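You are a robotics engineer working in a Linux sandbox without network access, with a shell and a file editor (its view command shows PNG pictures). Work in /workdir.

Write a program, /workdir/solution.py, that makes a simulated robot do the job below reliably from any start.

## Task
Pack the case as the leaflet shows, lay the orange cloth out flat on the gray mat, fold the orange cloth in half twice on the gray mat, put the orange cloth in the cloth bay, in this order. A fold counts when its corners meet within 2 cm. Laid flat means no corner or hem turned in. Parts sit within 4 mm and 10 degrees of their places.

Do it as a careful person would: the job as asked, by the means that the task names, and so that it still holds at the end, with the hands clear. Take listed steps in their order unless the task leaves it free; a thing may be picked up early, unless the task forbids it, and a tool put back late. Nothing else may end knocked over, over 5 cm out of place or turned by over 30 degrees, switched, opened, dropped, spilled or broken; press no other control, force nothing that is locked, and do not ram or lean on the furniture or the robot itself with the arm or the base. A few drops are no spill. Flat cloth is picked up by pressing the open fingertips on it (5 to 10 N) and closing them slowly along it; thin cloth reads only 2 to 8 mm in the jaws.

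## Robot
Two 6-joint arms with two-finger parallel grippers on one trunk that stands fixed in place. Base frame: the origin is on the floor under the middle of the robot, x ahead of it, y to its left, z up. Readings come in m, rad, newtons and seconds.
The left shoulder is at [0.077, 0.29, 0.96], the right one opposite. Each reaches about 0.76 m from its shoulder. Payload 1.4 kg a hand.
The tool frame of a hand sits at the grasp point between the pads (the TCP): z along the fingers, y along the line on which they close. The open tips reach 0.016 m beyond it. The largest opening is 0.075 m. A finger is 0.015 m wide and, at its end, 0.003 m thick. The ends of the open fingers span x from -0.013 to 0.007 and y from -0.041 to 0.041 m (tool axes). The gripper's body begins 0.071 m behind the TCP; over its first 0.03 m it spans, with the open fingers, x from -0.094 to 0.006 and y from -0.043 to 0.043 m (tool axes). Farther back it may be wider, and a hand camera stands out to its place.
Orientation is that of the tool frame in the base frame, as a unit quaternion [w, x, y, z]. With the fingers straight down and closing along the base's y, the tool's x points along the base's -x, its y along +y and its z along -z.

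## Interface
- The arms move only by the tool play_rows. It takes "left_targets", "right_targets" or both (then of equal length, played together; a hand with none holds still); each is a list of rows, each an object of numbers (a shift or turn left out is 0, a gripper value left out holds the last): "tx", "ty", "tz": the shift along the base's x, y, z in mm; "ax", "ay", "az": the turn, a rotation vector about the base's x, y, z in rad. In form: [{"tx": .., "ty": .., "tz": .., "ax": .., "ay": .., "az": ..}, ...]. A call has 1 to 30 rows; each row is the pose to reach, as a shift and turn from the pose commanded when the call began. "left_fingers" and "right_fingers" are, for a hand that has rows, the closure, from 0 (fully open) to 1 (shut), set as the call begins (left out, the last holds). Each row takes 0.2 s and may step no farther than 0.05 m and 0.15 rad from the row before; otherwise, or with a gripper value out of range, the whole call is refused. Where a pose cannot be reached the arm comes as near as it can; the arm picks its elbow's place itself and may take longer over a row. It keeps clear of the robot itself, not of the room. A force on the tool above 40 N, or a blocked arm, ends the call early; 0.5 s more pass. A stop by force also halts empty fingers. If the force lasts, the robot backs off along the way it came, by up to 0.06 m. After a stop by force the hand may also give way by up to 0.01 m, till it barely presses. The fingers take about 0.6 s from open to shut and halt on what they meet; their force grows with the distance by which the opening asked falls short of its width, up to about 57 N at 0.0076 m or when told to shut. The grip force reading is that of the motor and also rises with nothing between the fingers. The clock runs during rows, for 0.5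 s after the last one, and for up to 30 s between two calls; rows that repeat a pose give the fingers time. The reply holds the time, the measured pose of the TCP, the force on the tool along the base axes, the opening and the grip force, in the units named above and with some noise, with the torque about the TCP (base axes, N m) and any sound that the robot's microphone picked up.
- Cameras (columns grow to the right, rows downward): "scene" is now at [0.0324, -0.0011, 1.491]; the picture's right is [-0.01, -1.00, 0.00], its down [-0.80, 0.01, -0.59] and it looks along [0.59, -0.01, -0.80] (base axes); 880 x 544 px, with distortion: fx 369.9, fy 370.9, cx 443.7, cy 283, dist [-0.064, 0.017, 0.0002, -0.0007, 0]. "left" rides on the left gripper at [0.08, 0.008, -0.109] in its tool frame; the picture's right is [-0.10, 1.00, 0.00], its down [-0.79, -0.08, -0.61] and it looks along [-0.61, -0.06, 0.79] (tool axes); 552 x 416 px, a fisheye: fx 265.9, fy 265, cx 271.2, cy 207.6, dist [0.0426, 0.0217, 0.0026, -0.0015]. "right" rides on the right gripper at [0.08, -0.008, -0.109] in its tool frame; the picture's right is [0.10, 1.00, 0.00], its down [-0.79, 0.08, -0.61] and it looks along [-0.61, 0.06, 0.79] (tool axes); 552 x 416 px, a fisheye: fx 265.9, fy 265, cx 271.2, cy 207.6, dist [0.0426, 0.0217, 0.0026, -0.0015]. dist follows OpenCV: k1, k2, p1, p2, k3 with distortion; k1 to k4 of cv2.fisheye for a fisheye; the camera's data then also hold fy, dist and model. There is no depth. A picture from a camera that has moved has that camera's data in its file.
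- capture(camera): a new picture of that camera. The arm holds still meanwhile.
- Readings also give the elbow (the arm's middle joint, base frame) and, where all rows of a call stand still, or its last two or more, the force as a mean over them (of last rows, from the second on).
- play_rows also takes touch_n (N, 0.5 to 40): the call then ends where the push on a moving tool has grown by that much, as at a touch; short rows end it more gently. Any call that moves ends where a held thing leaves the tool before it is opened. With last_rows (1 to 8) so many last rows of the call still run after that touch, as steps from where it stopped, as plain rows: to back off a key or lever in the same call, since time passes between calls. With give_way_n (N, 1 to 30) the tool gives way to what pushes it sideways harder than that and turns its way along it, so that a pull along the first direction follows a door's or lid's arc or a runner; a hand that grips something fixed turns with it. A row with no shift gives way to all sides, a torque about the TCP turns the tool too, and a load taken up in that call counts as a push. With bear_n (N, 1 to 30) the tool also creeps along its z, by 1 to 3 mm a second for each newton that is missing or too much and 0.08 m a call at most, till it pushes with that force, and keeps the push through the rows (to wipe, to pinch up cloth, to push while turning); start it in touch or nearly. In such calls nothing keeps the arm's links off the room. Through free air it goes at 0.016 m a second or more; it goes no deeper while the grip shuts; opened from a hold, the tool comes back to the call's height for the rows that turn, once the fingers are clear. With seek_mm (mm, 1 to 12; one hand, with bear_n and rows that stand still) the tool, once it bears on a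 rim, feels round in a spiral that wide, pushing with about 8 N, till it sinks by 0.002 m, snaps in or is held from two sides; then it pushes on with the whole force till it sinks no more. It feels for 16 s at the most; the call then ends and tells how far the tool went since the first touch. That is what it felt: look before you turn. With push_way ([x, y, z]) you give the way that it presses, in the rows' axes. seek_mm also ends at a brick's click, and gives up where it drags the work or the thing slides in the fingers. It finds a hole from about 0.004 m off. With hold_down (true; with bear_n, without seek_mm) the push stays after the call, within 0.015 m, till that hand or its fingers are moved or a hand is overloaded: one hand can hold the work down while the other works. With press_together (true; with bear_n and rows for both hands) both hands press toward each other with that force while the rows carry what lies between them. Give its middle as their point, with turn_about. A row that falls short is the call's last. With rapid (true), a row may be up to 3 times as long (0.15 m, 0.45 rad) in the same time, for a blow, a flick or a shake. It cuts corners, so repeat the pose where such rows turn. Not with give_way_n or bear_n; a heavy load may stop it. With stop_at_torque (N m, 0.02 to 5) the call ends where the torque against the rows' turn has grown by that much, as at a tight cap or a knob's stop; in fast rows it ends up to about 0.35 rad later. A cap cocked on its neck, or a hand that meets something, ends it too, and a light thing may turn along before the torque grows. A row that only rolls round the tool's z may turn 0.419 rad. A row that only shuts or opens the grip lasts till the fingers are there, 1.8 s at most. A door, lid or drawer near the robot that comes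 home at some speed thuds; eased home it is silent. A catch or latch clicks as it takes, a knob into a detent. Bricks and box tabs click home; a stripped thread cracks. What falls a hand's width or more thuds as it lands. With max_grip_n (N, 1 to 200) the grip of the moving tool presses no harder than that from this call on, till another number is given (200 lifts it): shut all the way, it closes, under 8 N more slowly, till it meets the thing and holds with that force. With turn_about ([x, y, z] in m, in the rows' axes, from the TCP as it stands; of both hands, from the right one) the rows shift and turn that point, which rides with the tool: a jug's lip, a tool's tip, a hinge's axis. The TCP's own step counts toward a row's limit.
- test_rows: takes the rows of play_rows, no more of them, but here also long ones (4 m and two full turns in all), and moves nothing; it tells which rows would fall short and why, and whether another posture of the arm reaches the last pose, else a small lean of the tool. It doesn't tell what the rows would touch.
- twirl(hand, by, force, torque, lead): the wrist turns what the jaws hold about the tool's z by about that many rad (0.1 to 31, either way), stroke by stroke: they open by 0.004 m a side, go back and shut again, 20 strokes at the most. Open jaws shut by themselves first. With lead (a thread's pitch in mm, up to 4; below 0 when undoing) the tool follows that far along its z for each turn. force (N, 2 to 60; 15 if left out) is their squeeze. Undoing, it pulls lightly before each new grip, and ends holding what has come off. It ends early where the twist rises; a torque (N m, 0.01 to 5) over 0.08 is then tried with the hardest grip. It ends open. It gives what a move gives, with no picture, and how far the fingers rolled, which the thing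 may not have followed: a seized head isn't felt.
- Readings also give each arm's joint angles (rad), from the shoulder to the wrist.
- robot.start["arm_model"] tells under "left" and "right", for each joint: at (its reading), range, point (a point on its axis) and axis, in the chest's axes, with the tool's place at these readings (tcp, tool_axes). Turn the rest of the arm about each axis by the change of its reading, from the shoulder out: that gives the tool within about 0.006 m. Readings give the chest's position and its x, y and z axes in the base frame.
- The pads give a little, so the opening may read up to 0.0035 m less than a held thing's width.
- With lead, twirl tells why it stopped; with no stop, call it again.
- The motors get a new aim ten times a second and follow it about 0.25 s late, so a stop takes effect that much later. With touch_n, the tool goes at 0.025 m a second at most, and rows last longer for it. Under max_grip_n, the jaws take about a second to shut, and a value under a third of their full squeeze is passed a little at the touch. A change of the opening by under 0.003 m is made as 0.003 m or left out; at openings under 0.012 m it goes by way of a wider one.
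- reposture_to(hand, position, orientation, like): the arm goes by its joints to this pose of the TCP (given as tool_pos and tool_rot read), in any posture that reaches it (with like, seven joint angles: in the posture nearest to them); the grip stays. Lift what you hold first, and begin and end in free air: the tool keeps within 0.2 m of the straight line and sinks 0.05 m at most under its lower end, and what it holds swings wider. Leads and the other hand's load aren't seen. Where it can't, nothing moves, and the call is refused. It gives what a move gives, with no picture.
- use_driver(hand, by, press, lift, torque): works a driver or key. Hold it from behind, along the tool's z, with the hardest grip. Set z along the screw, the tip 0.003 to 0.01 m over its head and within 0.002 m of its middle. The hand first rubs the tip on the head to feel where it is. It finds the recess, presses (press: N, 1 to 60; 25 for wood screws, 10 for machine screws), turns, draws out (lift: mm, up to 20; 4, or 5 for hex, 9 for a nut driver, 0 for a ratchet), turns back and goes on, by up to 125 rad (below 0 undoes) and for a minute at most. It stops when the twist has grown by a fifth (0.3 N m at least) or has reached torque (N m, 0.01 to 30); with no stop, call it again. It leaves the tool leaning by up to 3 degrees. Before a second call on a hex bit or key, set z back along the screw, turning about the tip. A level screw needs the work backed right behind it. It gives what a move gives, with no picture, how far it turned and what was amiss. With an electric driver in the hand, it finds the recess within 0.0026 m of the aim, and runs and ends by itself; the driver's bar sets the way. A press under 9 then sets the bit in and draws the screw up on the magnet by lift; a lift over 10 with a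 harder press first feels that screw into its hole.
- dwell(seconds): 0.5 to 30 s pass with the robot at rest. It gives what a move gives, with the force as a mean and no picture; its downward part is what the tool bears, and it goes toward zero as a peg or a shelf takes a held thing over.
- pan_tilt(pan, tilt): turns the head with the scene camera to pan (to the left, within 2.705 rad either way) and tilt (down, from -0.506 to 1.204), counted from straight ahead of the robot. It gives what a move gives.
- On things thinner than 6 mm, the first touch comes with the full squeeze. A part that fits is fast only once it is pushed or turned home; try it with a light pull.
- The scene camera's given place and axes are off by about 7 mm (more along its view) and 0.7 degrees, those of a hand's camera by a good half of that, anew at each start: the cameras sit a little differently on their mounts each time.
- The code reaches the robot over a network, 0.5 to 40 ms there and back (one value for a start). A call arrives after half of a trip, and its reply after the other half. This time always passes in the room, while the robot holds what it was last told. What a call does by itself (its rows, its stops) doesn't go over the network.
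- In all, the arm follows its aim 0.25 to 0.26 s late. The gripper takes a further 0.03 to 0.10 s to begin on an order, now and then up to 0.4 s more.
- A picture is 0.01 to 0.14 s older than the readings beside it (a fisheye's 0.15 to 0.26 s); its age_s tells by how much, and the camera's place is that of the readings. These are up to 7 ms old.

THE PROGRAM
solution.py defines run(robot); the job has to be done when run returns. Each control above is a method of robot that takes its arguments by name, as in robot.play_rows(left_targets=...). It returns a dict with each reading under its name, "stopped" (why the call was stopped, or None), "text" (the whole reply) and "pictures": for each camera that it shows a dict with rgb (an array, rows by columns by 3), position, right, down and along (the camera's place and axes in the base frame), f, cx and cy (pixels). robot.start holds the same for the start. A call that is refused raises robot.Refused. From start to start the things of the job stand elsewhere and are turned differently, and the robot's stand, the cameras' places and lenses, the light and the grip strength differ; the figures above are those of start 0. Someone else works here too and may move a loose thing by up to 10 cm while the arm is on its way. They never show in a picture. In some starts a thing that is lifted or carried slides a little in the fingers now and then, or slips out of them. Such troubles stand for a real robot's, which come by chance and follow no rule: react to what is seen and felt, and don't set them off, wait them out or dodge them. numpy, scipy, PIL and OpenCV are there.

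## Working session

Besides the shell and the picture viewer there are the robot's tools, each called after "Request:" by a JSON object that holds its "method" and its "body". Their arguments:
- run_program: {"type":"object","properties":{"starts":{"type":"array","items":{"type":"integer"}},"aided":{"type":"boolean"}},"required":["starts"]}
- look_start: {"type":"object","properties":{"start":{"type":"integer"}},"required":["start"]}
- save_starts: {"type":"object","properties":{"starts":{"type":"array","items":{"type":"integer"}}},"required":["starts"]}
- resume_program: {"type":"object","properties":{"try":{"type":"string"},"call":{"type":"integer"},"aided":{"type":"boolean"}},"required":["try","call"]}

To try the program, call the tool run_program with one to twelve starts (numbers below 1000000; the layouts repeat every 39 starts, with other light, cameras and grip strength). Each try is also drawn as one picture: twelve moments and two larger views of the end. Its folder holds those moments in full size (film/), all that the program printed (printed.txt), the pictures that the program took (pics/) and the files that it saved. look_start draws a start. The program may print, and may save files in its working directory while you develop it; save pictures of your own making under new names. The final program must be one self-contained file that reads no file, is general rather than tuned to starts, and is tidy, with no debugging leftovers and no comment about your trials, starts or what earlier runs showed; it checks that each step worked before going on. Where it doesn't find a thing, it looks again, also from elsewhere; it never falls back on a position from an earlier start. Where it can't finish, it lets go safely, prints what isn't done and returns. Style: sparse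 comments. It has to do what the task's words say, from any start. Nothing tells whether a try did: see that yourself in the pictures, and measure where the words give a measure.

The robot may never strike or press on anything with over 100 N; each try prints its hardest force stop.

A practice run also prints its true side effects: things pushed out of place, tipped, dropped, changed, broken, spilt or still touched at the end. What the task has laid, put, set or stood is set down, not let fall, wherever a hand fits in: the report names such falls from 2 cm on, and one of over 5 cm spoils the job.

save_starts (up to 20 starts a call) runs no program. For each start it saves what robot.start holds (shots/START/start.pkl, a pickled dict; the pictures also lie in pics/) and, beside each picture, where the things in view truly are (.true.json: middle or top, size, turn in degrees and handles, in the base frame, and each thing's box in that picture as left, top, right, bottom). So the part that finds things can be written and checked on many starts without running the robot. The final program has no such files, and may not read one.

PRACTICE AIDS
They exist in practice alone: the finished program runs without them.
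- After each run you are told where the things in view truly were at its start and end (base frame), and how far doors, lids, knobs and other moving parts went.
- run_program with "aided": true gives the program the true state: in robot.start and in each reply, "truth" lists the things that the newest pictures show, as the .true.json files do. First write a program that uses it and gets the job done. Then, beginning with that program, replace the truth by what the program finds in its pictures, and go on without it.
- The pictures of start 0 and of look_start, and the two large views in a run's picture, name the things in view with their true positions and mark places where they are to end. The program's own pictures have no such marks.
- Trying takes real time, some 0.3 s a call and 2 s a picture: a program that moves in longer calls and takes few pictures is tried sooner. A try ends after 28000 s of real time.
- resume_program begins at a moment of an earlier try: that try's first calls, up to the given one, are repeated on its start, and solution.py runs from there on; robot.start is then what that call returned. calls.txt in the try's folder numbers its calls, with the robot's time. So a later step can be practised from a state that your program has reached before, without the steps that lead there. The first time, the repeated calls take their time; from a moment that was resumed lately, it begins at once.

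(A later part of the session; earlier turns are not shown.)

View /workdir/v/a.png

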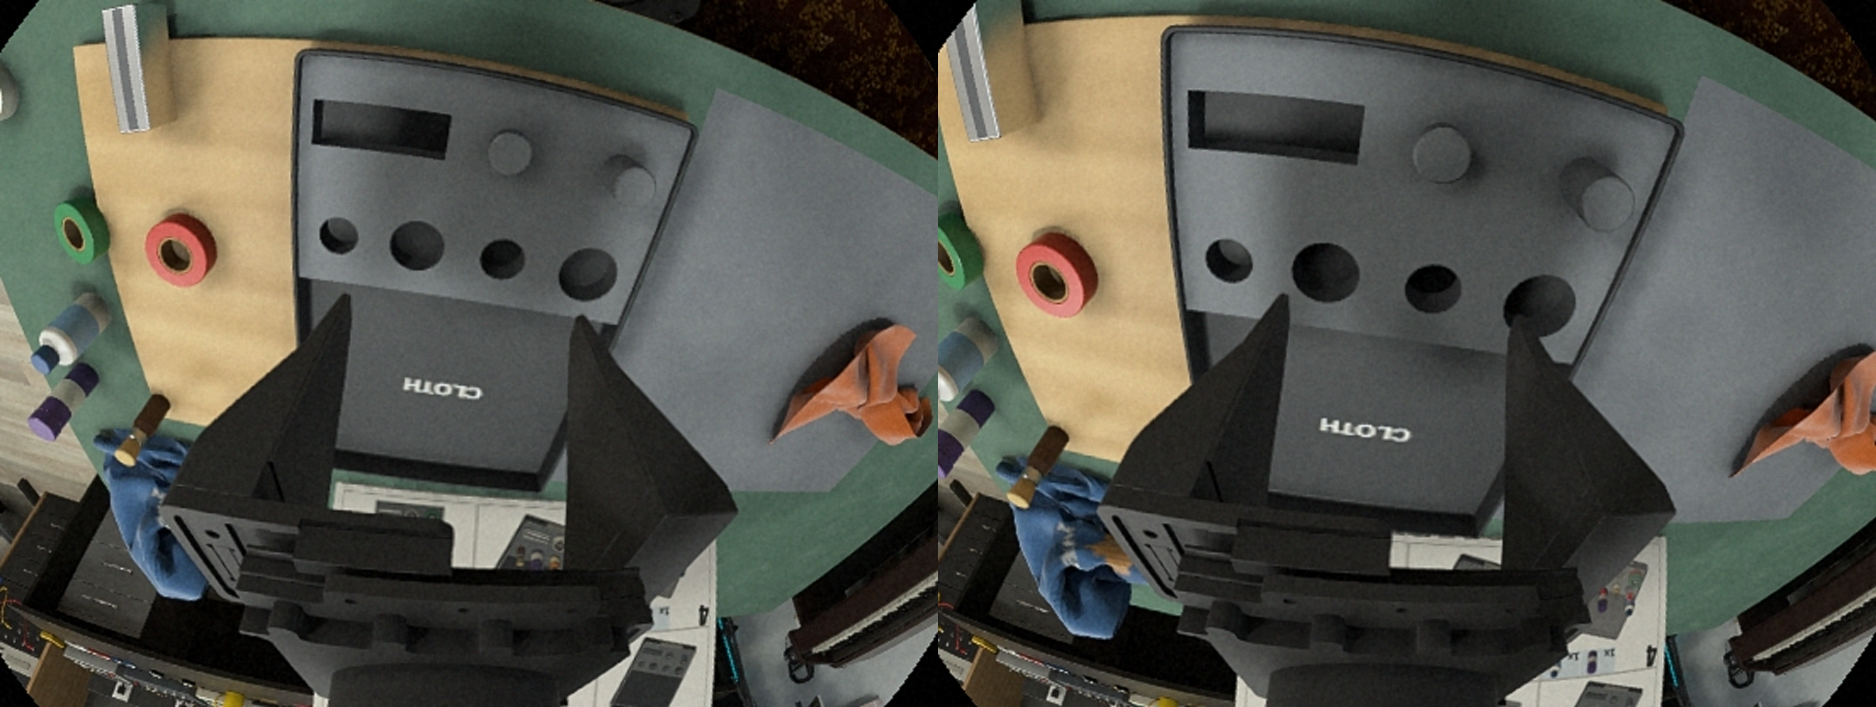

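```bash
cd /workdir; mkdir -p src; cat > src/a_geom.py <<'E'
"""Packs the tape care case, then spreads, folds and stows the orange cloth."""
import itertools

import cv2
import numpy as np
from scipy import ndimage, optimize
from scipy.spatial.transform import Rotation

UP = np.array([0.0, 0.0, 1.0])
DOWN = np.diag([-1.0, 1.0, -1.0])
HANDS = ("left", "right")


def vec(*values):
    return np.array(values, float)


def unit(v):
    v = np.asarray(v, float)
    return v / (np.linalg.norm(v, axis=-1, keepdims=True) + 1e-12)


def norm(v):
    return float(np.linalg.norm(v))


def rot(rotvec):
    return cv2.Rodrigues(np.asarray(rotvec, float))[0]


def rotvec(matrix):
    return Rotation.from_matrix(matrix).as_rotvec()


def rot_z(angle):
    return rot([0.0, 0.0, angle])


def wrap(angle, period=2 * np.pi):
    return (angle + period / 2) % period - period / 2


def pose(position, matrix=None):
    T = np.eye(4)
    T[:3, 3] = position
    if matrix is not None:
        T[:3, :3] = matrix
    return T


def inverse(T):
    return pose(-T[:3, :3].T @ T[:3, 3], T[:3, :3].T)


def apply(T, points):
    return np.asarray(points, float) @ T[:3, :3].T + T[:3, 3]


def shifted(T, shift):
    return pose(T[:3, 3] + shift, T[:3, :3])


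def nudged(T, step):
    """T shifted by step[:3] and turned by step[3:], both in the base's axes."""
    return pose(T[:3, 3] + step[:3], rot(step[3:]) @ T[:3, :3])


def gap(A, B):
    """The step that nudges pose A onto pose B."""
    return np.r_[B[:3, 3] - A[:3, 3], rotvec(B[:3, :3] @ A[:3, :3].T)]


def facing_down(yaw=0.0, lean=0.0):
    """Tool axes; a positive lean swings the fingertips away from the hand camera's side."""
    return rot_z(yaw) @ rot([0.0, -lean, 0.0]) @ DOWN


class View:
    """One picture with its lens and the pose of its camera."""

    def __init__(self, picture):
        self.rgb = np.ascontiguousarray(picture["rgb"], np.uint8)
        self.height, self.width = self.rgb.shape[:2]
        self.focal = vec(picture["f"], picture.get("fy", picture["f"]))
        self.centre = vec(picture["cx"], picture["cy"])
        self.dist = np.r_[np.asarray(picture.get("dist", []), float), np.zeros(5)]
        self.fisheye = picture.get("model") == "fisheye"
        u, _, vt = np.linalg.svd(np.array([picture[k] for k in ("right", "down", "along")], float).T)
        self.told = pose(picture["position"], u @ vt)
        self.T = self.told.copy()
        self.blind = np.zeros((self.height, self.width), bool)

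    @property
    def eye(self):
        return self.T[:3, 3]

    def _distort(self, xy):
        k1, k2, p1, p2, k3 = self.dist[:5]
        x, y = xy[..., 0], xy[..., 1]
        r2 = np.minimum(x * x + y * y, 4.0)
        gain = 1 + r2 * (k1 + r2 * (k2 + r2 * k3))
        return np.stack([x * gain + 2 * p1 * x * y + p2 * (r2 + 2 * x * x),
                         y * gain + 2 * p2 * x * y + p1 * (r2 + 2 * y * y)], -1)

    def _bend(self, angle):
        k, a2 = self.dist, angle * angle
        return 1 + a2 * (k[0] + a2 * (k[1] + a2 * (k[2] + a2 * k[3])))

    def project(self, points, T=None):
        T = self.T if T is None else T
        p = (np.asarray(points, float) - T[:3, 3]) @ T[:3, :3]
        if self.fisheye:
            r = np.hypot(p[..., 0], p[..., 1]) + 1e-12
            angle = np.minimum(np.arctan2(r, p[..., 2]), 1.7)
            xy = p[..., :2] * (angle * self._bend(angle) / r)[..., None]
        else:
            xy = self._distort(p[..., :2] / np.maximum(p[..., 2:], 1e-3))
        return xy * self.focal + self.centre

    def rays(self, pixels):
        seen = (np.asarray(pixels, float) - self.centre) / self.focal
        if self.fisheye:
            r = np.linalg.norm(seen, axis=-1) + 1e-12
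            angle = r.copy()
            for _ in range(8):
                angle = r / self._bend(angle)
            d = np.concatenate([seen * (np.sin(angle) / r)[..., None], np.cos(angle)[..., None]], -1)
        else:
            xy = seen.copy()
            for _ in range(10):
                xy += seen - self._distort(xy)
            d = unit(np.concatenate([xy, np.ones_like(xy[..., :1])], -1))
        return d @ self.T[:3, :3].T

    def on_plane(self, pixels, z):
        d = self.rays(pixels)
        return self.eye + d * ((z - self.eye[2]) / np.minimum(d[..., 2], -1e-6))[..., None]

    def sees(self, pixels, margin=3):
        u, v = pixels[..., 0], pixels[..., 1]
        inside = (u >= margin) & (u < self.width - margin) & (v >= margin) & (v < self.height - margin)
        rows = np.clip(np.round(v), 0, self.height - 1).astype(int)
        columns = np.clip(np.round(u), 0, self.width - 1).astype(int)
        return inside & ~self.blind[rows, columns]


def sample(image, pixels):
    """Bilinear values of a float32 image at pixels of any shape."""
    flat = np.asarray(pixels, np.float32).reshape(-1, 2)
    padded = np.zeros((-(-len(flat) // 1024) * 1024, 2), np.float32)
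    padded[:len(flat)] = flat
    out = cv2.remap(image, padded.reshape(-1, 1024, 2), None, cv2.INTER_LINEAR, borderMode=cv2.BORDER_REPLICATE)
    return out.reshape((-1,) + image.shape[2:])[:len(flat)].reshape(np.shape(pixels)[:-1] + image.shape[2:])


class Chain:
    """Kinematics of one arm, from the model that the robot gives."""

    def __init__(self, model, chest):
        self.used = [i for i, axis in enumerate(model["axis"]) if norm(axis) > 0.5]
        self.home = np.array(model["at"])[self.used]
        self.limits = np.array(model["range"])[self.used]
        self.points = apply(chest, np.array(model["point"])[self.used])
        self.axes = unit(np.array(model["axis"])[self.used]) @ chest[:3, :3].T
        u, _, vt = np.linalg.svd(np.array(model["tool_axes"]).T)
        self.tool = chest @ pose(model["tcp"], u @ vt)

    def forward(self, q):
        """The tool's pose, its Jacobian and a point on each joint's axis."""
        T = np.eye(4)
        points, axes = np.zeros((6, 3)), np.zeros((6, 3))
        for i in range(6):
            points[i], axes[i] = T[:3, :3] @ self.points[i] + T[:3, 3], T[:3, :3] @ self.axes[i]
            R = rot(self.axes[i] * (q[i] - self.home[i]))
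            T = T @ pose(self.points[i] - R @ self.points[i], R)
        T = T @ self.tool
        return T, np.vstack([np.cross(axes, T[:3, 3] - points).T, axes.T]), points

    def solve(self, T, q=None):
        """Joint angles for a tool pose and how far they stay inside their ranges (negative: out of reach)."""
        q = np.array(self.home if q is None else q)
        for _ in range(40):
            now, J, _ = self.forward(q)
            miss = gap(now, T)
            if norm(miss) < 2e-4:
                return q, float(np.min(np.minimum(q - self.limits[:, 0], self.limits[:, 1] - q)))
            step = J.T @ np.linalg.solve(J @ J.T + 1e-5 * np.eye(6), miss)
            q = np.clip(q + step * min(1.0, 0.5 / (np.abs(step).max() + 1e-9)),
                        self.limits[:, 0] - 0.3, self.limits[:, 1] + 0.3)
        return q, -1.0
E
cat > /tmp/k.py <<'E'
import sys; sys.path.insert(0,'/workdir/src')
from a_geom import *
import pickle
np.set_printoptions(precision=4,suppress=True,linewidth=200)
s=pickle.load(open('shots/0/start.pkl','rb'))
ch={h:Chain(s['arm_model'][h],pose(s['chest position'])) for h in HANDS}
log=pickle.load(open('runs/003_start0/log.pkl','rb'))
for n,r in log:
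    if 'right_tool_pos' in r:
        q=np.array(r['right_joint angles'])[ch['right'].used]
        w,x,y,z=r['right_tool_rot']
        T=pose(r['right_tool_pos'],Rotation.from_quat([x,y,z,w]).as_matrix())
        print(gap(ch['right'].forward(q)[0],T))
c=ch['right']
for lean in (0,0.3,0.6):
  print('lean',lean,'max z per radius (tool yaw along the radius / against / across)')
  for r in (0.12,0.15,0.2,0.25,0.3,0.4,0.45,0.5,0.55,0.6,0.65,0.7):
    o=[]
    for yaw in (0,1.5):
        zs=[z for z in np.arange(0.74,1.4,0.02) if c.solve(pose([0.06+r,-0.3,z],facing_down(yaw,0) if lean==0 else rot([0,-lean,0])@facing_down(yaw)))[1]>0.02]
        o.append((round(min(zs),2),round(max(zs),2)) if zs else None)
    print(r,[None if x is None else (float(x[0]),float(x[1])) for x in o])
E
python3 /tmp/k.py
```

```text
[ 0.0003  0.0001 -0.0005  0.0002 -0.001   0.0021]
[ 0.0003  0.0001 -0.0005  0.0002 -0.001   0.0021]
[ 0.     -0.0003 -0.0004 -0.0012  0.002   0.    ]
[ 0.0001  0.0001 -0.0001  0.0005  0.001   0.002 ]
[ 0.0003  0.0002  0.0005  0.0017 -0.0005  0.002 ]
[ 0.0004  0.      0.0005  0.001  -0.0021 -0.    ]
[ 0.0003 -0.0004 -0.0002 -0.0004 -0.0017 -0.0021]
lean 0 max z per radius (tool yaw along the radius / against / across)
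0.12 [(0.74, 1.0), (0.74, 0.98)]
0.15 [(0.74, 1.0), (0.74, 1.0)]
0.2 [(0.74, 1.02), (0.74, 1.02)]
0.25 [(0.74, 1.02), (0.74, 1.02)]
0.3 [(0.74, 1.0), (0.74, 1.02)]
0.4 [(0.74, 0.96), (0.74, 0.98)]
0.45 [(0.74, 0.9), (0.74, 0.94)]
0.5 [None, (0.74, 0.88)]
0.55 [None, None]
0.6 [None, None]
0.65 [None, None]
0.7 [None, None]
lean 0.3 max z per radius (tool yaw along the radius / against / across)
0.12 [(0.78, 1.04), (0.82, 1.02)]
0.15 [(0.74, 1.06), (0.8, 1.04)]
0.2 [(0.74, 1.08), (0.74, 1.08)]
0.25 [(0.74, 1.08), (0.74, 1.1)]
0.3 [(0.74, 1.08), (0.74, 1.1)]
0.4 [(0.74, 1.06), (0.74, 1.08)]
0.45 [(0.74, 1.02), (0.74, 1.06)]
0.5 [(0.74, 0.96), (0.74, 1.02)]
0.55 [(0.74, 0.84), (0.74, 0.94)]
0.6 [None, (0.74, 0.78)]
0.65 [None, None]
0.7 [None, None]
lean 0.6 max z per radius (tool yaw along the radius / against / across)
0.12 [(0.84, 1.1), (0.86, 1.04)]
0.15 [(0.84, 1.12), (0.86, 1.1)]
0.2 [(0.78, 1.16), (0.84, 1.16)]
0.25 [(0.74, 1.16), (0.74, 1.18)]
0.3 [(0.74, 1.16), (0.74, 1.18)]
0.4 [(0.74, 1.14), (0.74, 1.18)]
0.45 [(0.74, 1.12), (0.74, 1.16)]
0.5 [(0.74, 1.08), (0.74, 1.12)]
0.55 [(0.74, 1.02), (0.74, 1.08)]
0.6 [(0.74, 0.92), (0.74, 1.0)]
0.65 [None, (0.74, 0.88)]
0.7 [None, None]
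```

```bash
cd /workdir; cat > /tmp/exp.py <<'E'
import pickle
def rd(r,h):
    w,x,y,z=r[h+'_tool_rot']
    return pose(r[h+'_tool_pos'],Rotation.from_quat([x,y,z,w]).as_matrix())
def run(robot):
    s=robot.start
    ch={h:Chain(s['arm_model'][h],pose(s['chest position'])) for h in HANDS}
    cmd={h:ch[h].tool.copy() for h in HANDS}
    last={'r':s}
    log=[]
    def move(h,T,hold=0,**kw):
        g=gap(cmd[h],T); n=int(max(2,np.ceil(max(norm(g[:3])/0.035,norm(g[3:])/0.12))))
        while n>0:
            k=min(n,28); g=gap(cmd[h],T)
            rows=[dict(zip(('tx','ty','tz','ax','ay','az'),map(float,g*min(i+1,k)/n*[1e3,1e3,1e3,1,1,1]))) for i in range(k+hold)]
            r=robot.play_rows(**{h+'_targets':rows},**kw); cmd[h]=nudged(cmd[h],g*k/n); n-=k
            if r['stopped']: print('STOP',r['stopped'])
        last['r']=r
        return r
    def cap(c):
        p=robot.capture(camera=c)['pictures'][c]
        log.append(dict(cam=c,pic=p,cmd={h:cmd[h].copy() for h in HANDS},r={k:v for k,v in last['r'].items() if k not in('pictures','text','truth')}))
    case=np.array([t for t in s['truth'] if t['name']=='tape care case'][0]['centre'])
    rng=np.random.default_rng(int(s['right_tool_pos'][0]*1e4))
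    park={'left':pose([0.2,0.55,0.98],facing_down(0.8)),'right':pose([0.16,-0.58,0.99],facing_down(-1.0))}
    for h in HANDS: move(h,park[h])
    robot.pan_tilt(pan=-0.15,tilt=1.1); cap('scene')
    for h,N in (('right',26),('left',10)):
        n=0
        while n<N:
            if h=='right': p=case+[rng.uniform(-0.12,0.05),rng.uniform(-0.25,0.1),0]
            else: p=case+[rng.uniform(-0.12,0.05),rng.uniform(0.15,0.4),0]
            p[2]=rng.uniform(0.88,0.95)
            az=np.arctan2(p[1]-ch[h].points[0][1],p[0]-0.06)
            R=rot_z(az)@rot([0,-rng.uniform(-0.15,0.5),0])@rot_z(rng.uniform(-1.6,1.6))@DOWN
            T=pose(p,R)
            if ch[h].solve(T)[1]<0.1 or p[0]<0.28: continue
            g=gap(cmd[h],T)
            t=robot.test_rows(**{h+'_targets':[dict(zip(('tx','ty','tz','ax','ay','az'),map(float,g*(i+1)/6*[1e3,1e3,1e3,1,1,1]))) for i in range(6)]})
            if 'short' in t['text']: print(t['text']); continue
            if n==0: print(t['text'])
            r=move(h,T,hold=1); cap(h); n+=1
            print(h,np.round(gap(cmd[h],rd(r,h))*1000,1))
        move(h,pose(np.r_[cmd[h][:2,3],0.95],cmd[h][:3,:3]))
        move(h,park[h])
    pickle.dump(dict(start=s,log=log,case=case),open('log.pkl','wb'))
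E
cat src/a_geom.py /tmp/exp.py > solution.py
```

```text
(no output)
```

Request:
{"method": "run_program", "body": {"starts": [1,6,30], "aided": true}}

```text
start 1: the program ran to its end; ended at 135 s after 117 calls; force stops 0; side effects: none; picture: runs/004_start1/film.png
truly, at the start (base frame, m): splicing block middle [0.281, -0.46, 0.764], turned 0.0 degrees; leader roll middle [0.391, -0.452, 0.757], turned -102.0 degrees; leader roll middle [0.277, -0.382, 0.757], turned -90.0 degrees; splicing roll middle [0.264, -0.542, 0.748], turned 60.0 degrees; head brush middle [0.487, -0.444, 0.784], turned 154.0 degrees; oil bottle middle [0.412, -0.58, 0.777], turned 1.0 degrees; head cleaner bottle middle [0.544, -0.425, 0.787], turned 130.0 degrees; swab tube middle [0.45, -0.544, 0.755], turned 178.0 degrees; orange cloth middle [0.388, 0.194, 0.758], its own corners [[0.372, 0.286, 0.741], [0.399, 0.211, 0.741], [0.457, 0.119, 0.741], [0.3, 0.17, 0.741]], 27% lying open; gray mat top [0.395, 0.09, 0.74], turned -90.0 degrees; cloth bay top [0.458, -0.232, 0.753], turned -90.0 degrees; case board middle [0.395, -0.31, 0.744], turned -90.0 degrees; tape care case middle [0.395, -0.232, 0.774], turned -90.0 degrees
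truly, at the end (base frame, m): splicing block middle [0.281, -0.46, 0.764], turned 0.0 degrees; leader roll middle [0.391, -0.452, 0.757], turned -102.0 degrees; leader roll middle [0.277, -0.382, 0.757], turned -90.0 degrees; splicing roll middle [0.264, -0.542, 0.748], turned 60.0 degrees; head brush middle [0.487, -0.444, 0.784], turned 154.0 degrees; oil bottle middle [0.412, -0.58, 0.777], turned 1.0 degrees; head cleaner bottle middle [0.544, -0.425, 0.787], turned 130.0 degrees; swab tube middle [0.45, -0.544, 0.755], turned 178.0 degrees; orange cloth middle [0.388, 0.194, 0.758], its own corners [[0.372, 0.286, 0.741], [0.399, 0.211, 0.741], [0.457, 0.119, 0.741], [0.3, 0.17, 0.741]], 27% lying open; gray mat top [0.395, 0.09, 0.74], turned -90.0 degrees; cloth bay top [0.458, -0.232, 0.753], turned -90.0 degrees; case board middle [0.395, -0.31, 0.744], turned -90.0 degrees; tape care case middle [0.395, -0.232, 0.774], turned -90.0 degrees
every row is in reach
right [ -6.9  -2.3   0.    0.8   7.9 -15.4]
right [  3.1  -2.7   2.9  -9.9 -16.5   2.1]
right [ 0.5  1.4  0.1 -4.  10.7 -5.4]
right [ -2.6  -2.7  -0.7   1.3   6.9 -12.9]
right [-1.   1.1 -0.2 -6.4 -6.5 14.4]
right [-1.7  0.6  0.3 -1.9 -4.  10.5]
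right [ 3.9 -0.7 -1.9 -5.6 -3.7 13.6]
right [-0.3  1.1 -1.3  5.7 12.5 12.3]
right [ -0.5  -1.2  -0.6  -0.2  11.4 -15.4]
right [ 0.7  0.3  0.5 -8.1  6.9  8.7]
right [ -0.4  -2.2   0.    0.6   7.2 -12.9]
right [-2.6 -2.6  2.  -4.7 -8.1  3.7]
right hand would fall short: row 2, 3, 4, 5, 6 (row 2: joint 6 at its end (1 is at the shoulder); short by 0.018 m and 0.401 rad; another posture of the arm reaches the last pose)
right [ -0.2  -0.9  -4.4   2.4  18.4 -10.7]
right [ 0.1  1.7 -3.6  2.4 15.5 11.3]
right [ 0.2  3.  -1.2  0.1 11.9 -6.6]
right [ 0.3  0.3  2.4 -9.5 -9.9 13.7]
right [-0.5 -1.6 -0.1  6.6  6.6  6.2]
right [  0.4  -1.7   0.   -1.8   3.  -18.3]
right [ -0.7  -0.8   0.4   6.4  -3.  -11.6]
right [ 0.8 -1.2 -0.7 -6.4 11.6 11.1]
right [ -0.6  -1.1  -1.6   9.4  -4.4 -11.5]
right [-0.3  1.7 -2.2  3.4 12.1 14. ]
right [  0.7   0.   -1.8  11.   14.  -12.5]
right [ 0.2  3.1 -1.9  3.6 12.  16. ]
right [-0.1  1.6 -1.3  8.9  7.6 -7.1]
right [ -0.8  -2.9  -0.1  -4.6 -12.3  -0.5]
every row is in reach
left [-0.6  3.1  2.1 -6.7 -5.  13.4]
left [ 2.5  0.9  2.  -7.8 -9.7 -3.2]
left [ 0.7  1.1 -1.   5.4  9.1  2.3]
left [-0.7  2.4  2.4 -0.5  4.7 -1.5]
left [-0.6 -1.8 -2.8  6.4 12.9 -0.3]
left [  0.8   1.1   1.5 -11.8  -2.   14.2]
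left [ -1.9  -0.6  -3.2   7.9  11.1 -13.3]
left [ -0.5  -2.2   2.2  -2.5  -9.6 -12.8]
left [-0.1  1.8 -6.   1.4 13.7 12.3]
left [ -0.    0.9  -2.1  12.8   2.2 -10.2]

start 6: the program ran to its end; ended at 132 s after 116 calls; force stops 0; side effects: none; picture: runs/004_start6/film.png
truly, at the start (base frame, m): splicing block middle [0.253, -0.384, 0.764], turned -163.0 degrees; leader roll middle [0.263, -0.578, 0.748], turned -25.0 degrees; leader roll middle [0.364, -0.57, 0.748], turned -159.0 degrees; splicing roll middle [0.536, -0.4, 0.757], turned 122.0 degrees; head brush middle [0.448, -0.585, 0.775], turned 120.0 degrees; oil bottle middle [0.404, -0.463, 0.786], turned -113.0 degrees; head cleaner bottle middle [0.503, -0.544, 0.778], turned 130.0 degrees; swab tube middle [0.324, -0.455, 0.788], turned 171.0 degrees; orange cloth middle [0.33, 0.126, 0.756], its own corners [[0.322, 0.25, 0.741], [0.338, 0.147, 0.741], [0.403, 0.054, 0.741], [0.244, 0.099, 0.74]], 26% lying open; gray mat top [0.395, 0.09, 0.74], turned -90.0 degrees; cloth bay top [0.458, -0.232, 0.753], turned -90.0 degrees; tape care case middle [0.395, -0.232, 0.774], turned -90.0 degrees; case board middle [0.395, -0.31, 0.744], turned -90.0 degrees
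truly, at the end (base frame, m): splicing block middle [0.253, -0.384, 0.764], turned -163.0 degrees; leader roll middle [0.263, -0.578, 0.748], turned -25.0 degrees; leader roll middle [0.364, -0.57, 0.748], turned -159.0 degrees; splicing roll middle [0.536, -0.4, 0.757], turned 122.0 degrees; head brush middle [0.448, -0.585, 0.775], turned 120.0 degrees; oil bottle middle [0.404, -0.463, 0.786], turned -113.0 degrees; head cleaner bottle middle [0.503, -0.544, 0.778], turned 130.0 degrees; swab tube middle [0.324, -0.455, 0.788], turned 171.0 degrees; orange cloth middle [0.33, 0.126, 0.756], its own corners [[0.322, 0.25, 0.741], [0.338, 0.147, 0.741], [0.403, 0.054, 0.741], [0.244, 0.099, 0.74]], 26% lying open; gray mat top [0.395, 0.09, 0.74], turned -90.0 degrees; cloth bay top [0.458, -0.232, 0.753], turned -90.0 degrees; case board middle [0.395, -0.31, 0.744], turned -90.0 degrees
every row is in reach
right [ 1.6  1.5  6.3  4.3 -7.9  8.6]
right [ 0.9 -0.7 -1.2  7.6  4.7 -7. ]
right [-0.3 -3.5 -2.5 -1.8 -5.   4.6]
right [-0.2  0.7 -1.3  4.5  2.6 14.3]
right [  3.4  -3.6   1.8  -1.   -7.8 -10.4]
right [-2.6  0.2  1.6 -9.9  9.2 11. ]
right [  3.2   0.5  -2.3   7.1  -3.  -12.3]
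right [-2.2  1.9  3.   4.2 -7.8 -4.3]
right [-0.2  2.6  0.9  2.2  3.  13.5]
right [ 1.1 -4.1  1.  -9.2 -6.   2.8]
right [-0.2  2.1  0.8  7.3  7.8 13. ]
right [  3.2  -2.    4.1   0.3  -9.8 -14.1]
right [ 4.9  1.2  2.3 -6.8 -9.7  7. ]
right [-2.2  0.4 -1.  -7.8  1.8 12.4]
right [-0.8  3.3 -1.3  8.3  1.1  2.2]
right [ 1.2 -2.7 -0.3 -7.  -5.4  3.7]
right [-2.8  0.7  0.5 -1.5 -3.5  9.8]
right [-4.9  0.3  0.6 -1.5  6.6 -4.3]
right [-0.6 -0.7 -2.  -0.3 13.1  3.1]
right [ -0.3  -3.5  -3.    0.4  13.6 -15.6]
right [ 0.9 -2.3  1.2 -4.9 -6.8  4.7]
right [ -5.5   0.7   0.3 -10.5  11.9  11.4]
right [ -1.2  -0.6   2.    5.7  -4.8 -15.6]
right [-0.9 -0.5 -0.1  0.4  5.2  2.6]
right [-1.2  4.3  0.8  7.9 -6.  -3.3]
right [ 2.7  2.1 -2.3  6.2  5.8 10.2]
every row is in reach
left [-0.2  0.4  2.9  5.1 -0.8 11.9]
left [-2.2 -2.   0.6  6.5 -7.7 -9. ]
left [-2.2 -0.1 -0.2 10.2  7.6 -1.8]
left [-0.1  0.7 -2.2 -1.8  9.  11. ]
left [ -3.2   0.2   2.8  -3.5  -0.5 -12. ]
left [-0.1  2.3 -6.4  0.2 14.2 14.1]
left [ 1.  -1.8 -1.3 -2.1  2.3 10.7]
left [ -1.6  -2.2  -1.8  -0.8  12.6 -10.6]
left [  0.4   1.    1.6 -14.   -1.4   5.5]
left [-0.1 -0.4 -2.8 11.5 10.5 -9.9]

start 30: the program ran to its end; ended at 123 s after 116 calls; force stops 0; side effects: none; picture: runs/004_start30/film.png
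truly, at the start (base frame, m): splicing block middle [0.328, -0.368, 0.764], turned -129.0 degrees; leader roll middle [0.344, -0.522, 0.748], turned 108.0 degrees; leader roll middle [0.248, -0.531, 0.748], turned -126.0 degrees; splicing roll middle [0.422, -0.513, 0.748], turned 12.0 degrees; head brush middle [0.488, -0.414, 0.784], turned 11.0 degrees; oil bottle middle [0.534, -0.409, 0.786], turned -9.0 degrees; head cleaner bottle middle [0.491, -0.36, 0.787], turned 100.0 degrees; swab tube middle [0.374, -0.441, 0.788], turned 64.0 degrees; orange cloth middle [0.338, 0.251, 0.755], its own corners [[0.335, 0.365, 0.741], [0.351, 0.293, 0.741], [0.422, 0.168, 0.747], [0.256, 0.263, 0.741]], 28% lying open; gray mat top [0.395, 0.14, 0.74], turned -90.0 degrees; cloth bay top [0.458, -0.182, 0.753], turned -90.0 degrees; case board middle [0.395, -0.26, 0.744], turned -90.0 degrees; tape care case middle [0.395, -0.182, 0.774], turned -90.0 degrees
truly, at the end (base frame, m): splicing block middle [0.328, -0.368, 0.764], turned -129.0 degrees; leader roll middle [0.344, -0.522, 0.748], turned 108.0 degrees; leader roll middle [0.248, -0.531, 0.748], turned -126.0 degrees; splicing roll middle [0.422, -0.513, 0.748], turned 12.0 degrees; head brush middle [0.488, -0.414, 0.784], turned 11.0 degrees; oil bottle middle [0.534, -0.409, 0.786], turned -9.0 degrees; head cleaner bottle middle [0.491, -0.36, 0.787], turned 100.0 degrees; swab tube middle [0.374, -0.441, 0.788], turned 64.0 degrees; orange cloth middle [0.338, 0.251, 0.755], its own corners [[0.335, 0.365, 0.741], [0.351, 0.293, 0.741], [0.422, 0.168, 0.747], [0.256, 0.263, 0.741]], 28% lying open; gray mat top [0.395, 0.14, 0.74], turned -90.0 degrees; cloth bay top [0.458, -0.182, 0.753],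 turned -90.0 degrees
every row is in reach
right [ 0.4  0.7  3.1  0.1 -7.4 -5.3]
right [-3.2 -0.3  0.2  6.8  3.1  2.9]
right [  0.7   1.4  -3.6   2.7   8.6 -11.4]
right [ -0.7   1.    1.7  -4.4 -11.6  12.8]
right [ 0.1 -0.5 -4.3 -1.9 11.   1.1]
right [-0.9  0.4 -1.2 -5.1 11.4  7.6]
right [-0.6  0.3 -0.7  8.   3.5 -7.9]
right [ -0.2  -2.1   0.3   0.7 -14.    2.6]
right [-0.2  0.4 -0.8 -1.7 11.8 13.3]
right [-4.1 -3.1  0.8  0.5 11.6 -7.4]
right [-3.2  0.9 -4.9 -7.6 10.4  7.6]
right [ -0.7  -0.5   1.2   8.1  -4.8 -10.6]
right [ 0.3  0.6 -0.2 -4.9  5.2  3.8]
right [-2.  -0.3 -1.2  9.8 -2.1 -5.5]
right [ -1.1  -1.2   0.7  -1.3  -8.7 -10.7]
right [-0.1  1.9 -1.8 -3.9 12.2 12.1]
right [  0.3   0.    0.8  10.1  -6.8 -13.6]
right [-0.  -0.2 -2.2 -3.7 11.3  4.2]
right [  1.6   0.9   5.1   1.  -10.3   0.5]
right [  3.6  -0.3   1.7   3.7 -11.5   5.9]
right [-1.2 -0.6  0.5  6.7 -2.4 -5.5]
right [ 4.4 -1.5 -3.8 -2.5 -3.7  4. ]
right [-1.2 -0.3  4.7 -5.8 -4.  10. ]
right [  2.1  -1.3  -0.4  -5.9  -2.2 -10.5]
right [-5.7  0.5 -2.5  0.7 15.9 12.3]
right [ -0.3  -1.4  -2.  -10.   12.1   9.1]
every row is in reach
left [-0.2  2.6  4.3 -9.9 -3.4 11.3]
left [ -0.9  -1.   -2.6   0.2  11.7 -12.7]
left [  0.8  -2.5   2.1 -10.4 -10.2   5.9]
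left [-0.5  1.4  0.4 -1.6 -6.6 12.9]
left [-0.5  0.4 -1.9  3.2 12.4 -3.4]
left [  0.1   3.8   3.2  -3.8 -11.3  -7. ]
left [-1.   0.2 -5.6 11.9  5.2  5.8]
left [ -1.3  -1.5  -1.8   5.8   7.2 -12.1]
left [ -1.4   1.4   2.5 -10.7  -1.9  16.9]
left [  0.1  -0.2   5.6  -7.4 -10.2 -10.1]
```

```bash
cd /workdir; ls runs
```

```text
003_start0
004_start1
004_start30
004_start6
```

```bash
cd /workdir; cat > /tmp/r.py <<'E'
import sys; sys.path.insert(0,'/workdir/src')
from a_geom import *
import pickle
out=[]
d=pickle.load(open('runs/004_start30/log.pkl','rb'))
v=View(d['log'][0]['pic']); c=d['case']
def ortho(v,z,x0,x1,y0,y1,res):
    X,Y=np.meshgrid(np.arange(x1,x0,-res),np.arange(y1,y0,-res),indexing='ij')
    return sample(v.rgb.astype(np.float32),v.project(np.stack([X,Y,X*0+z],-1))).astype(np.uint8)
im=ortho(v,0.74,c[0]-0.3,c[0]+0.5,c[1]-0.5,c[1]+0.8,0.001).copy()
for x in np.arange(-0.3,0.5,0.1):
    cv2.putText(im,f'{x:.1f}',(0,int((0.5-x)*1000)),0,.5,(255,255,0)); cv2.line(im,(0,int((0.5-x)*1000)),(1300,int((0.5-x)*1000)),(255,255,0))
for y in np.arange(-0.5,0.8,0.1):
    cv2.putText(im,f'{y:.1f}',(int((0.8-y)*1000),12),0,.5,(255,255,0)); cv2.line(im,(int((0.8-y)*1000),0),(int((0.8-y)*1000),800),(255,255,0))
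cv2.imwrite('v/a.png',im[...,::-1])
im=ortho(v,0.767,c[0]-0.17,c[0]+0.17,c[1]-0.12,c[1]+0.12,0.0004).copy()
for x in np.arange(-0.16,0.17,0.02):
    cv2.putText(im,f'{x:.2f}',(0,int((0.17-x)*2500)),0,.4,(255,255,0)); cv2.line(im,(0,int((0.17-x)*2500)),(1300,int((0.17-x)*2500)),(155,155,0))
for y in np.arange(-0.12,0.12,0.02):
    cv2.putText(im,f'{y:.2f}',(int((0.12-y)*2500),12),0,.4,(255,255,0)); cv2.line(im,(int((0.12-y)*2500),0),(int((0.12-y)*2500),900),(155,155,0))
cv2.imwrite('v/b.png',im[...,::-1])
E
python3 /tmp/r.py
```

```text
(no output)
```

View /workdir/v/a.png

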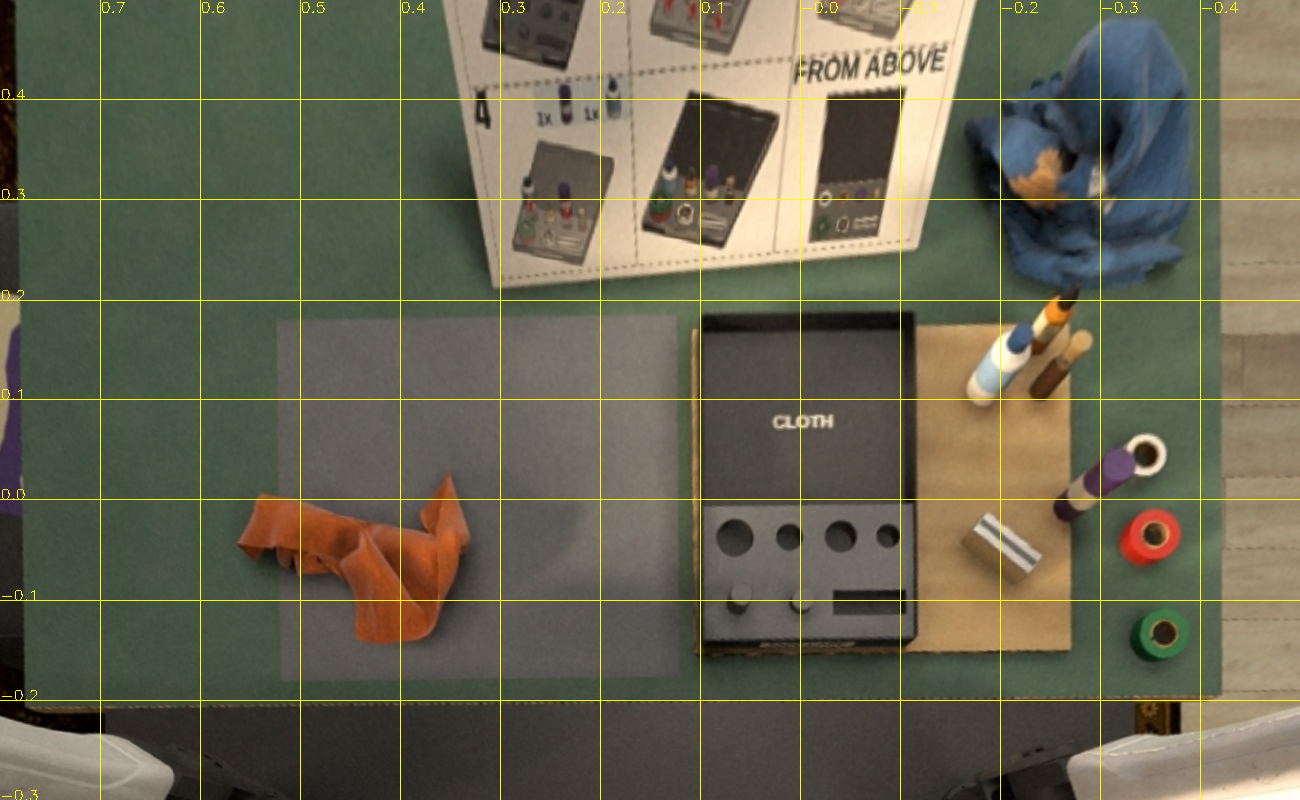

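View /workdir/v/b.png

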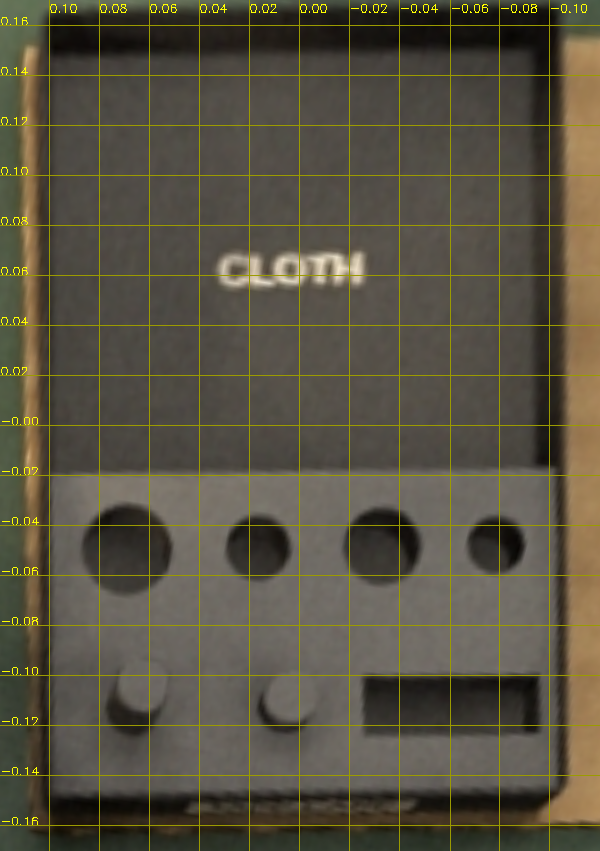

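```bash
cd /workdir; cat > /tmp/ba.py <<'E'
import sys; sys.path.insert(0,'/workdir/src')
from a_geom import *
import pickle, glob, time
np.set_printoptions(precision=4,suppress=True,linewidth=200)
M0=dict(zf=0.767,h0x=-0.052,h0y=0.069,h0r=0.018,h1x=-0.052,h1y=0.017,h1r=0.013,h2x=-0.052,h2y=-0.033,h2r=0.016,h3x=-0.052,h3y=-0.079,h3r=0.0115,
 sx=-0.114,sy=-0.061,sa=0.012,sb=0.035,xe=-0.020,fy=0.098,fx=-0.151,zr=0.767,oy=0.103,ox=0.155,oxn=0.155,
 p0x=-0.114,p0y=0.066,p0r=0.0105,p0z=0.799,p1x=-0.114,p1y=0.005,p1r=0.0105,p1z=0.783,tx=-0.2,ty=-0.42)
LUM=(1,0,0);WOOD=(0,-3,0);GRN=(0,0,6)
def line(a,b,out,sig,n,face=0,tag=0):
    a,b=vec(*a),vec(*b); t=(np.arange(n)+.5)/n
    return np.c_[a+(b-a)*t[:,None],np.tile(np.r_[unit(b-a),out,0,sig,face,tag],(n,1))]
def circle(x,y,z,r,sig,n,face=0,tag=0):
    a=np.arange(n)*2*np.pi/n; o=np.c_[np.cos(a),np.sin(a),0*a]
    return np.c_[vec(x,y,z)+r*o,-o[:,1],o[:,0],0*a,o,np.tile(np.r_[sig,face,tag],(n,1))]
def model(m):
    E=[];zf=m['zf'];D=(-1,0,0)
    for i in range(4): E.append(circle(m[f'h{i}x'],m[f'h{i}y'],zf,m[f'h{i}r'],LUM,28,tag=1))
    for i in range(2): E.append(circle(m[f'p{i}x'],m[f'p{i}y'],m[f'p{i}z'],m[f'p{i}r'],D,20,face=1,tag=2))
    x,y,a,b=m['sx'],m['sy'],m['sa'],m['sb']
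    for s in (-1,1):
        E.append(line((x+s*a,y-.03,zf),(x+s*a,y+.03,zf),(s,0),LUM,16,tag=3)); E.append(line((x-.009,y+s*b,zf),(x+.009,y+s*b,zf),(0,s),LUM,6,tag=3))
        E.append(line((-.14,s*m['fy'],zf),(-.025,s*m['fy'],zf),(0,s),D,16,tag=4))
        E.append(line((-.14,s*m['oy'],m['zr']),(.14,s*m['oy'],m['zr']),(0,s),LUM,30,face=-1,tag=5))
        E.append(line((s*m['ox' if s>0 else 'oxn'],-.09,m['zr']),(s*m['ox' if s>0 else 'oxn'],.09,m['zr']),(s,0),LUM,20,face=-1,tag=5))
        for z,f in ((.749,-1),(.74,1)):
            E.append(line((s*.16,-.26,z),(s*.16,-.11,z),(s,0),WOOD,20,face=f,tag=6))
            if s<0: E.append(line((-.155,-.263,z),(.155,-.263,z),(0,-1),WOOD,36,face=f,tag=6))
        E.append(line((s*.18,.125,.7402),(s*.18,.52,.7402),(s,0),GRN,24,tag=7)); E.append(line((-.175,.322+s*.2,.7402),(.175,.322+s*.2,.7402),(0,s),GRN,24,tag=7))
    E.append(line((m['xe'],-.09,zf),(m['xe'],.09,zf),(1,0),D,24,tag=8)); E.append(line((m['fx'],-.09,zf),(m['fx'],.09,zf),(-1,0),D,24,tag=4))
    E.append(line((m['tx'],-.41,.74),(m['tx'],.7,.74),(-1,0),(0,3,-4),50,tag=9)); E.append(line((-.19,m['ty'],.74),(.3,m['ty'],.74),(0,-1),(0,3,-4),24,tag=9))
    return np.vstack(E)
def feats(rgb,blur):
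    f=cv2.GaussianBlur(rgb.astype(np.float32),(0,0),blur); s=f.sum(2)+24
    g=s/3
    return np.dstack([g,(f[...,0]+8)/s,(f[...,1]+8)/s])
def normals(v,E,T):
    px=v.project(E[:,:3],T); t=unit(v.project(E[:,:3]+1e-3*E[:,3:6],T)-px); n=np.c_[-t[:,1],t[:,0]]
    n*=np.sign(np.sum(n*(v.project(E[:,:3]+1e-3*E[:,6:9],T)-px),1))[:,None]
    ok=v.sees(px,6)&(E[:,12]*np.sum((T[:3,3]-E[:,:3])*E[:,6:9],1)>=0)
    return px,t,n,ok
def measure(v,F,E,R):
    px,t,n,ok=normals(v,E,v.T)
    s=np.arange(-R-1,R+1.01,.5)
    p=sample(F,px[:,None,None]+s[None,:,None,None]*n[:,None,None]+np.array([-1.,0,1])[None,None,:,None]*t[:,None,None]).mean(2)
    p[...,0]/=p[...,0].mean(1,keepdims=True)
    y=np.einsum('nsc,nc->ns',p,E[:,9:12]); d=y[:,2:]-y[:,:-2]; s=s[1:-1]
    k=np.argmax((d*np.exp(-.5*(s/R)**2))[:,1:-1],1)+1; i=np.arange(len(k))
    a,b,c=d[i,k-1],d[i,k],d[i,k+1]
    ok&=(b>=a)&(b>=c)&(b>.025)
    off=s[k]+.25*(a-c)/np.minimum(a-2*b+c,-1e-9)
    return px+off[:,None]*n,n,np.where(ok,np.clip(b/.12,0,1),0)
def coarse(v,E,pivot):
    F=feats(v.rgb,2.5); F[...,0]=np.log(F[...,0]); G=np.dstack([cv2.Sobel(F,-1,1,0)/8,cv2.Sobel(F,-1,0,1)/8])
    px,t,n,ok=normals(v,E,v.T); E,n=E[ok][::2],n[ok][::2]
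    W=np.c_[E[:,9:12]*n[:,:1],E[:,9:12]*n[:,1:]]; G[v.blind]=0
    Gx=[np.ascontiguousarray(G[...,:3]),np.ascontiguousarray(G[...,3:])]
    best=(-1,None)
    sh=np.array(list(itertools.product(np.arange(-30,31,3),repeat=2)))
    for roll in np.arange(-.09,.091,.03):
        T=nudged(v.T,np.r_[0,0,0,v.T[:3,2]*roll])
        px=v.project(E[:,:3],T)
        Jx=(v.project(E[:,:3],nudged(T,np.r_[0,0,0,T[:3,0]*.01]))-px)/2.66;Jy=(v.project(E[:,:3],nudged(T,np.r_[0,0,0,T[:3,1]*.01]))-px)/2.66
        P=px+sh[:,:1,None]*Jx+sh[:,1:,None]*Jy
        sc=np.tanh(((sample(Gx[0],P)*W[:,:3]).sum(-1)+(sample(Gx[1],P)*W[:,3:]).sum(-1))/.04).sum(1)
        k=np.argmax(sc)
        if sc[k]>best[0]: best=(sc[k],nudged(T,np.r_[0,0,0,(T[:3,0]*sh[k,0]+T[:3,1]*sh[k,1])/266]))
    v.T=best[1]
def refine(v,E,radii):
    F=feats(v.rgb,.8); T0=v.T.copy()
    for R in radii:
        q,n,w=measure(v,F,E,R)
        for it in range(3):
            px=v.project(E[:,:3]); r=np.sum((q-px)*n,1)
            J=np.stack([np.sum((v.project(E[:,:3],nudged(v.T,e*1e-4))-px)*n,1)/1e-4 for e in np.eye(6)],1)
            W=w/(1+(r/(.25*R))**2)**2
            P=np.diag([1/.02**2]*3+[1/.1**2]*3)
            v.T=nudged(v.T,np.linalg.solve(J.T@(J*W[:,None])+P,J.T@(W*r)+P@gap(v.T,T0)))
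    return q,n,W,r
def blind(v,hand):
    if not v.fisheye: return
    m=np.zeros((v.height,v.width),np.uint8)
    poly=np.array([[90,416],[85,290],[112,245],[198,165],[214,170],[205,285],[325,300],[328,180],[348,178],[440,295],[440,416]])
    if hand=='left': poly[:,0]=542-poly[:,0]
    cv2.fillPoly(m,[poly],1); v.blind=cv2.dilate(m,np.ones((15,15),np.uint8))>0
    Y,X=np.mgrid[:v.height,:v.width]; v.blind|=np.hypot(X-v.centre[0],Y-v.centre[1])>300
def draw(v,E,W):
    im=cv2.resize(v.rgb,None,fx=2,fy=2)[...,::-1].copy()
    for p,w in zip(v.project(E[:,:3]),W): cv2.circle(im,(int(p[0]*2+1),int(p[1]*2+1)),1,(0,255,0) if w>.2 else (0,0,255),-1)
    return im
if __name__=='__main__':
    V=[]
    for f in sorted(glob.glob('runs/004*/log.pkl')):
        d=pickle.load(open(f,'rb'))
        for e in d['log']:
            v=View(e['pic']); v.T=shifted(v.told,-np.r_[d['case'][:2],0]); v.case=d['case']; v.e=e; v.f=f; blind(v,e['cam']); V.append(v)
    m=dict(M0); E=model(m); t=time.time()
    for v in V: coarse(v,E,None); v.res=refine(v,E,(8,6,4,3))
    print(time.time()-t)
    keys=list(m)
    for rnd in range(5):
        H=np.eye(len(keys))/.01**2; g=np.zeros(len(keys)); E=model(m)
        dE=[model({**m,k:m[k]+1e-4}) for k in keys]
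        for v in V:
            q,n,W,r=v.res=refine(v,E,(4,3) if rnd<3 else (2,2))
            if W.sum()<40: continue
            px=v.project(E[:,:3]); r=np.sum((q-px)*n,1)
            Jc=np.stack([np.sum((v.project(E[:,:3],nudged(v.T,e*1e-4))-px)*n,1)/1e-4 for e in np.eye(6)],1)
            Jm=np.stack([np.sum((v.project(D[:,:3])-px)*n,1)/1e-4 for D in dE],1)
            A=Jc.T@(Jc*W[:,None])+np.eye(6)*100;B=Jc.T@(Jm*W[:,None])
            H+=Jm.T@(Jm*W[:,None])-B.T@np.linalg.solve(A,B); g+=Jm.T@(W*r)-B.T@np.linalg.solve(A,Jc.T@(W*r))
        for k,x in zip(keys,np.linalg.solve(H,g)): m[k]+=x
    print({k:round(float(x),5) for k,x in m.items()})
    for tag in range(1,10):
        k=E[:,13]==tag; W=np.concatenate([v.res[2][k] for v in V]); r=np.concatenate([v.res[3][k] for v in V]); print(tag,round(W.sum()),round((W*r).sum()/W.sum(),2),round(np.sqrt((W*r*r).sum()/W.sum()),2))
    print([int(v.res[2].sum()) for v in V])
    pickle.dump([dict(f=v.f,cam=v.e['cam'],r=v.e['r'],cmd=v.e['cmd'],told=v.told,T=shifted(v.T,np.r_[v.case[:2],0]),w=v.res[2].sum()) for v in V],open('/tmp/poses.pkl','wb'))
    ims=[draw(V[i],E,V[i].res[2]) for i in (3,8,45,50)]
    cv2.imwrite('v/a.png',cv2.resize(np.vstack([np.hstack(ims[:2]),np.hstack(ims[2:])]),None,fx=.8,fy=.8,interpolation=cv2.INTER_AREA))
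E
python3 /tmp/ba.py
```

```text
12.317991256713867
{'zf': 0.76987, 'h0x': -0.05558, 'h0y': 0.06971, 'h0r': 0.01757, 'h1x': -0.05556, 'h1y': 0.01785, 'h1r': 0.01258, 'h2x': -0.05557, 'h2y': -0.03103, 'h2r': 0.0151, 'h3x': -0.05556, 'h3y': -0.07592, 'h3r': 0.01109, 'sx': -0.11836, 'sy': -0.05802, 'sa': 0.01178, 'sb': 0.03467, 'xe': -0.02543, 'fy': 0.09928, 'fx': -0.15216, 'zr': 0.77254, 'oy': 0.10242, 'ox': 0.15459, 'oxn': 0.15569, 'p0x': -0.1183, 'p0y': 0.06709, 'p0r': 0.00995, 'p0z': 0.79661, 'p1x': -0.1182, 'p1y': 0.00733, 'p1r': 0.00988, 'p1z': 0.78046, 'tx': -0.20361, 'ty': -0.41453}
1 5466 -0.02 0.14
2 594 0.01 0.2
3 2027 -0.01 0.13
4 1878 0.02 0.19
5 2446 0.04 0.18
6 1308 -0.0 0.18
7 850 -0.04 0.19
8 1393 -0.02 0.1
9 648 0.03 0.26
[250, 154, 113, 259, 171, 172, 209, 254, 43, 144, 64, 122, 178, 194, 160, 250, 198, 139, 209, 138, 113, 258, 46, 227, 133, 214, 182, 89, 192, 16, 212, 189, 136, 194, 30, 106, 206, 305, 250, 51, 141, 51, 122, 35, 207, 93, 134, 72, 31, 217, 90, 211, 193, 89, 217, 115, 239, 98, 96, 196, 127, 203, 224, 74, 89, 69, 144, 17, 156, 72, 166, 192, 195, 206, 334, 77, 139, 99, 88, 162, 106, 226, 226, 111, 223, 201, 111, 208, 152, 161, 228, 171, 52, 97, 52, 227, 140, 104, 152, 195, 101, 214, 41, 110, 73, 170, 224, 121, 92, 161, 55]
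```

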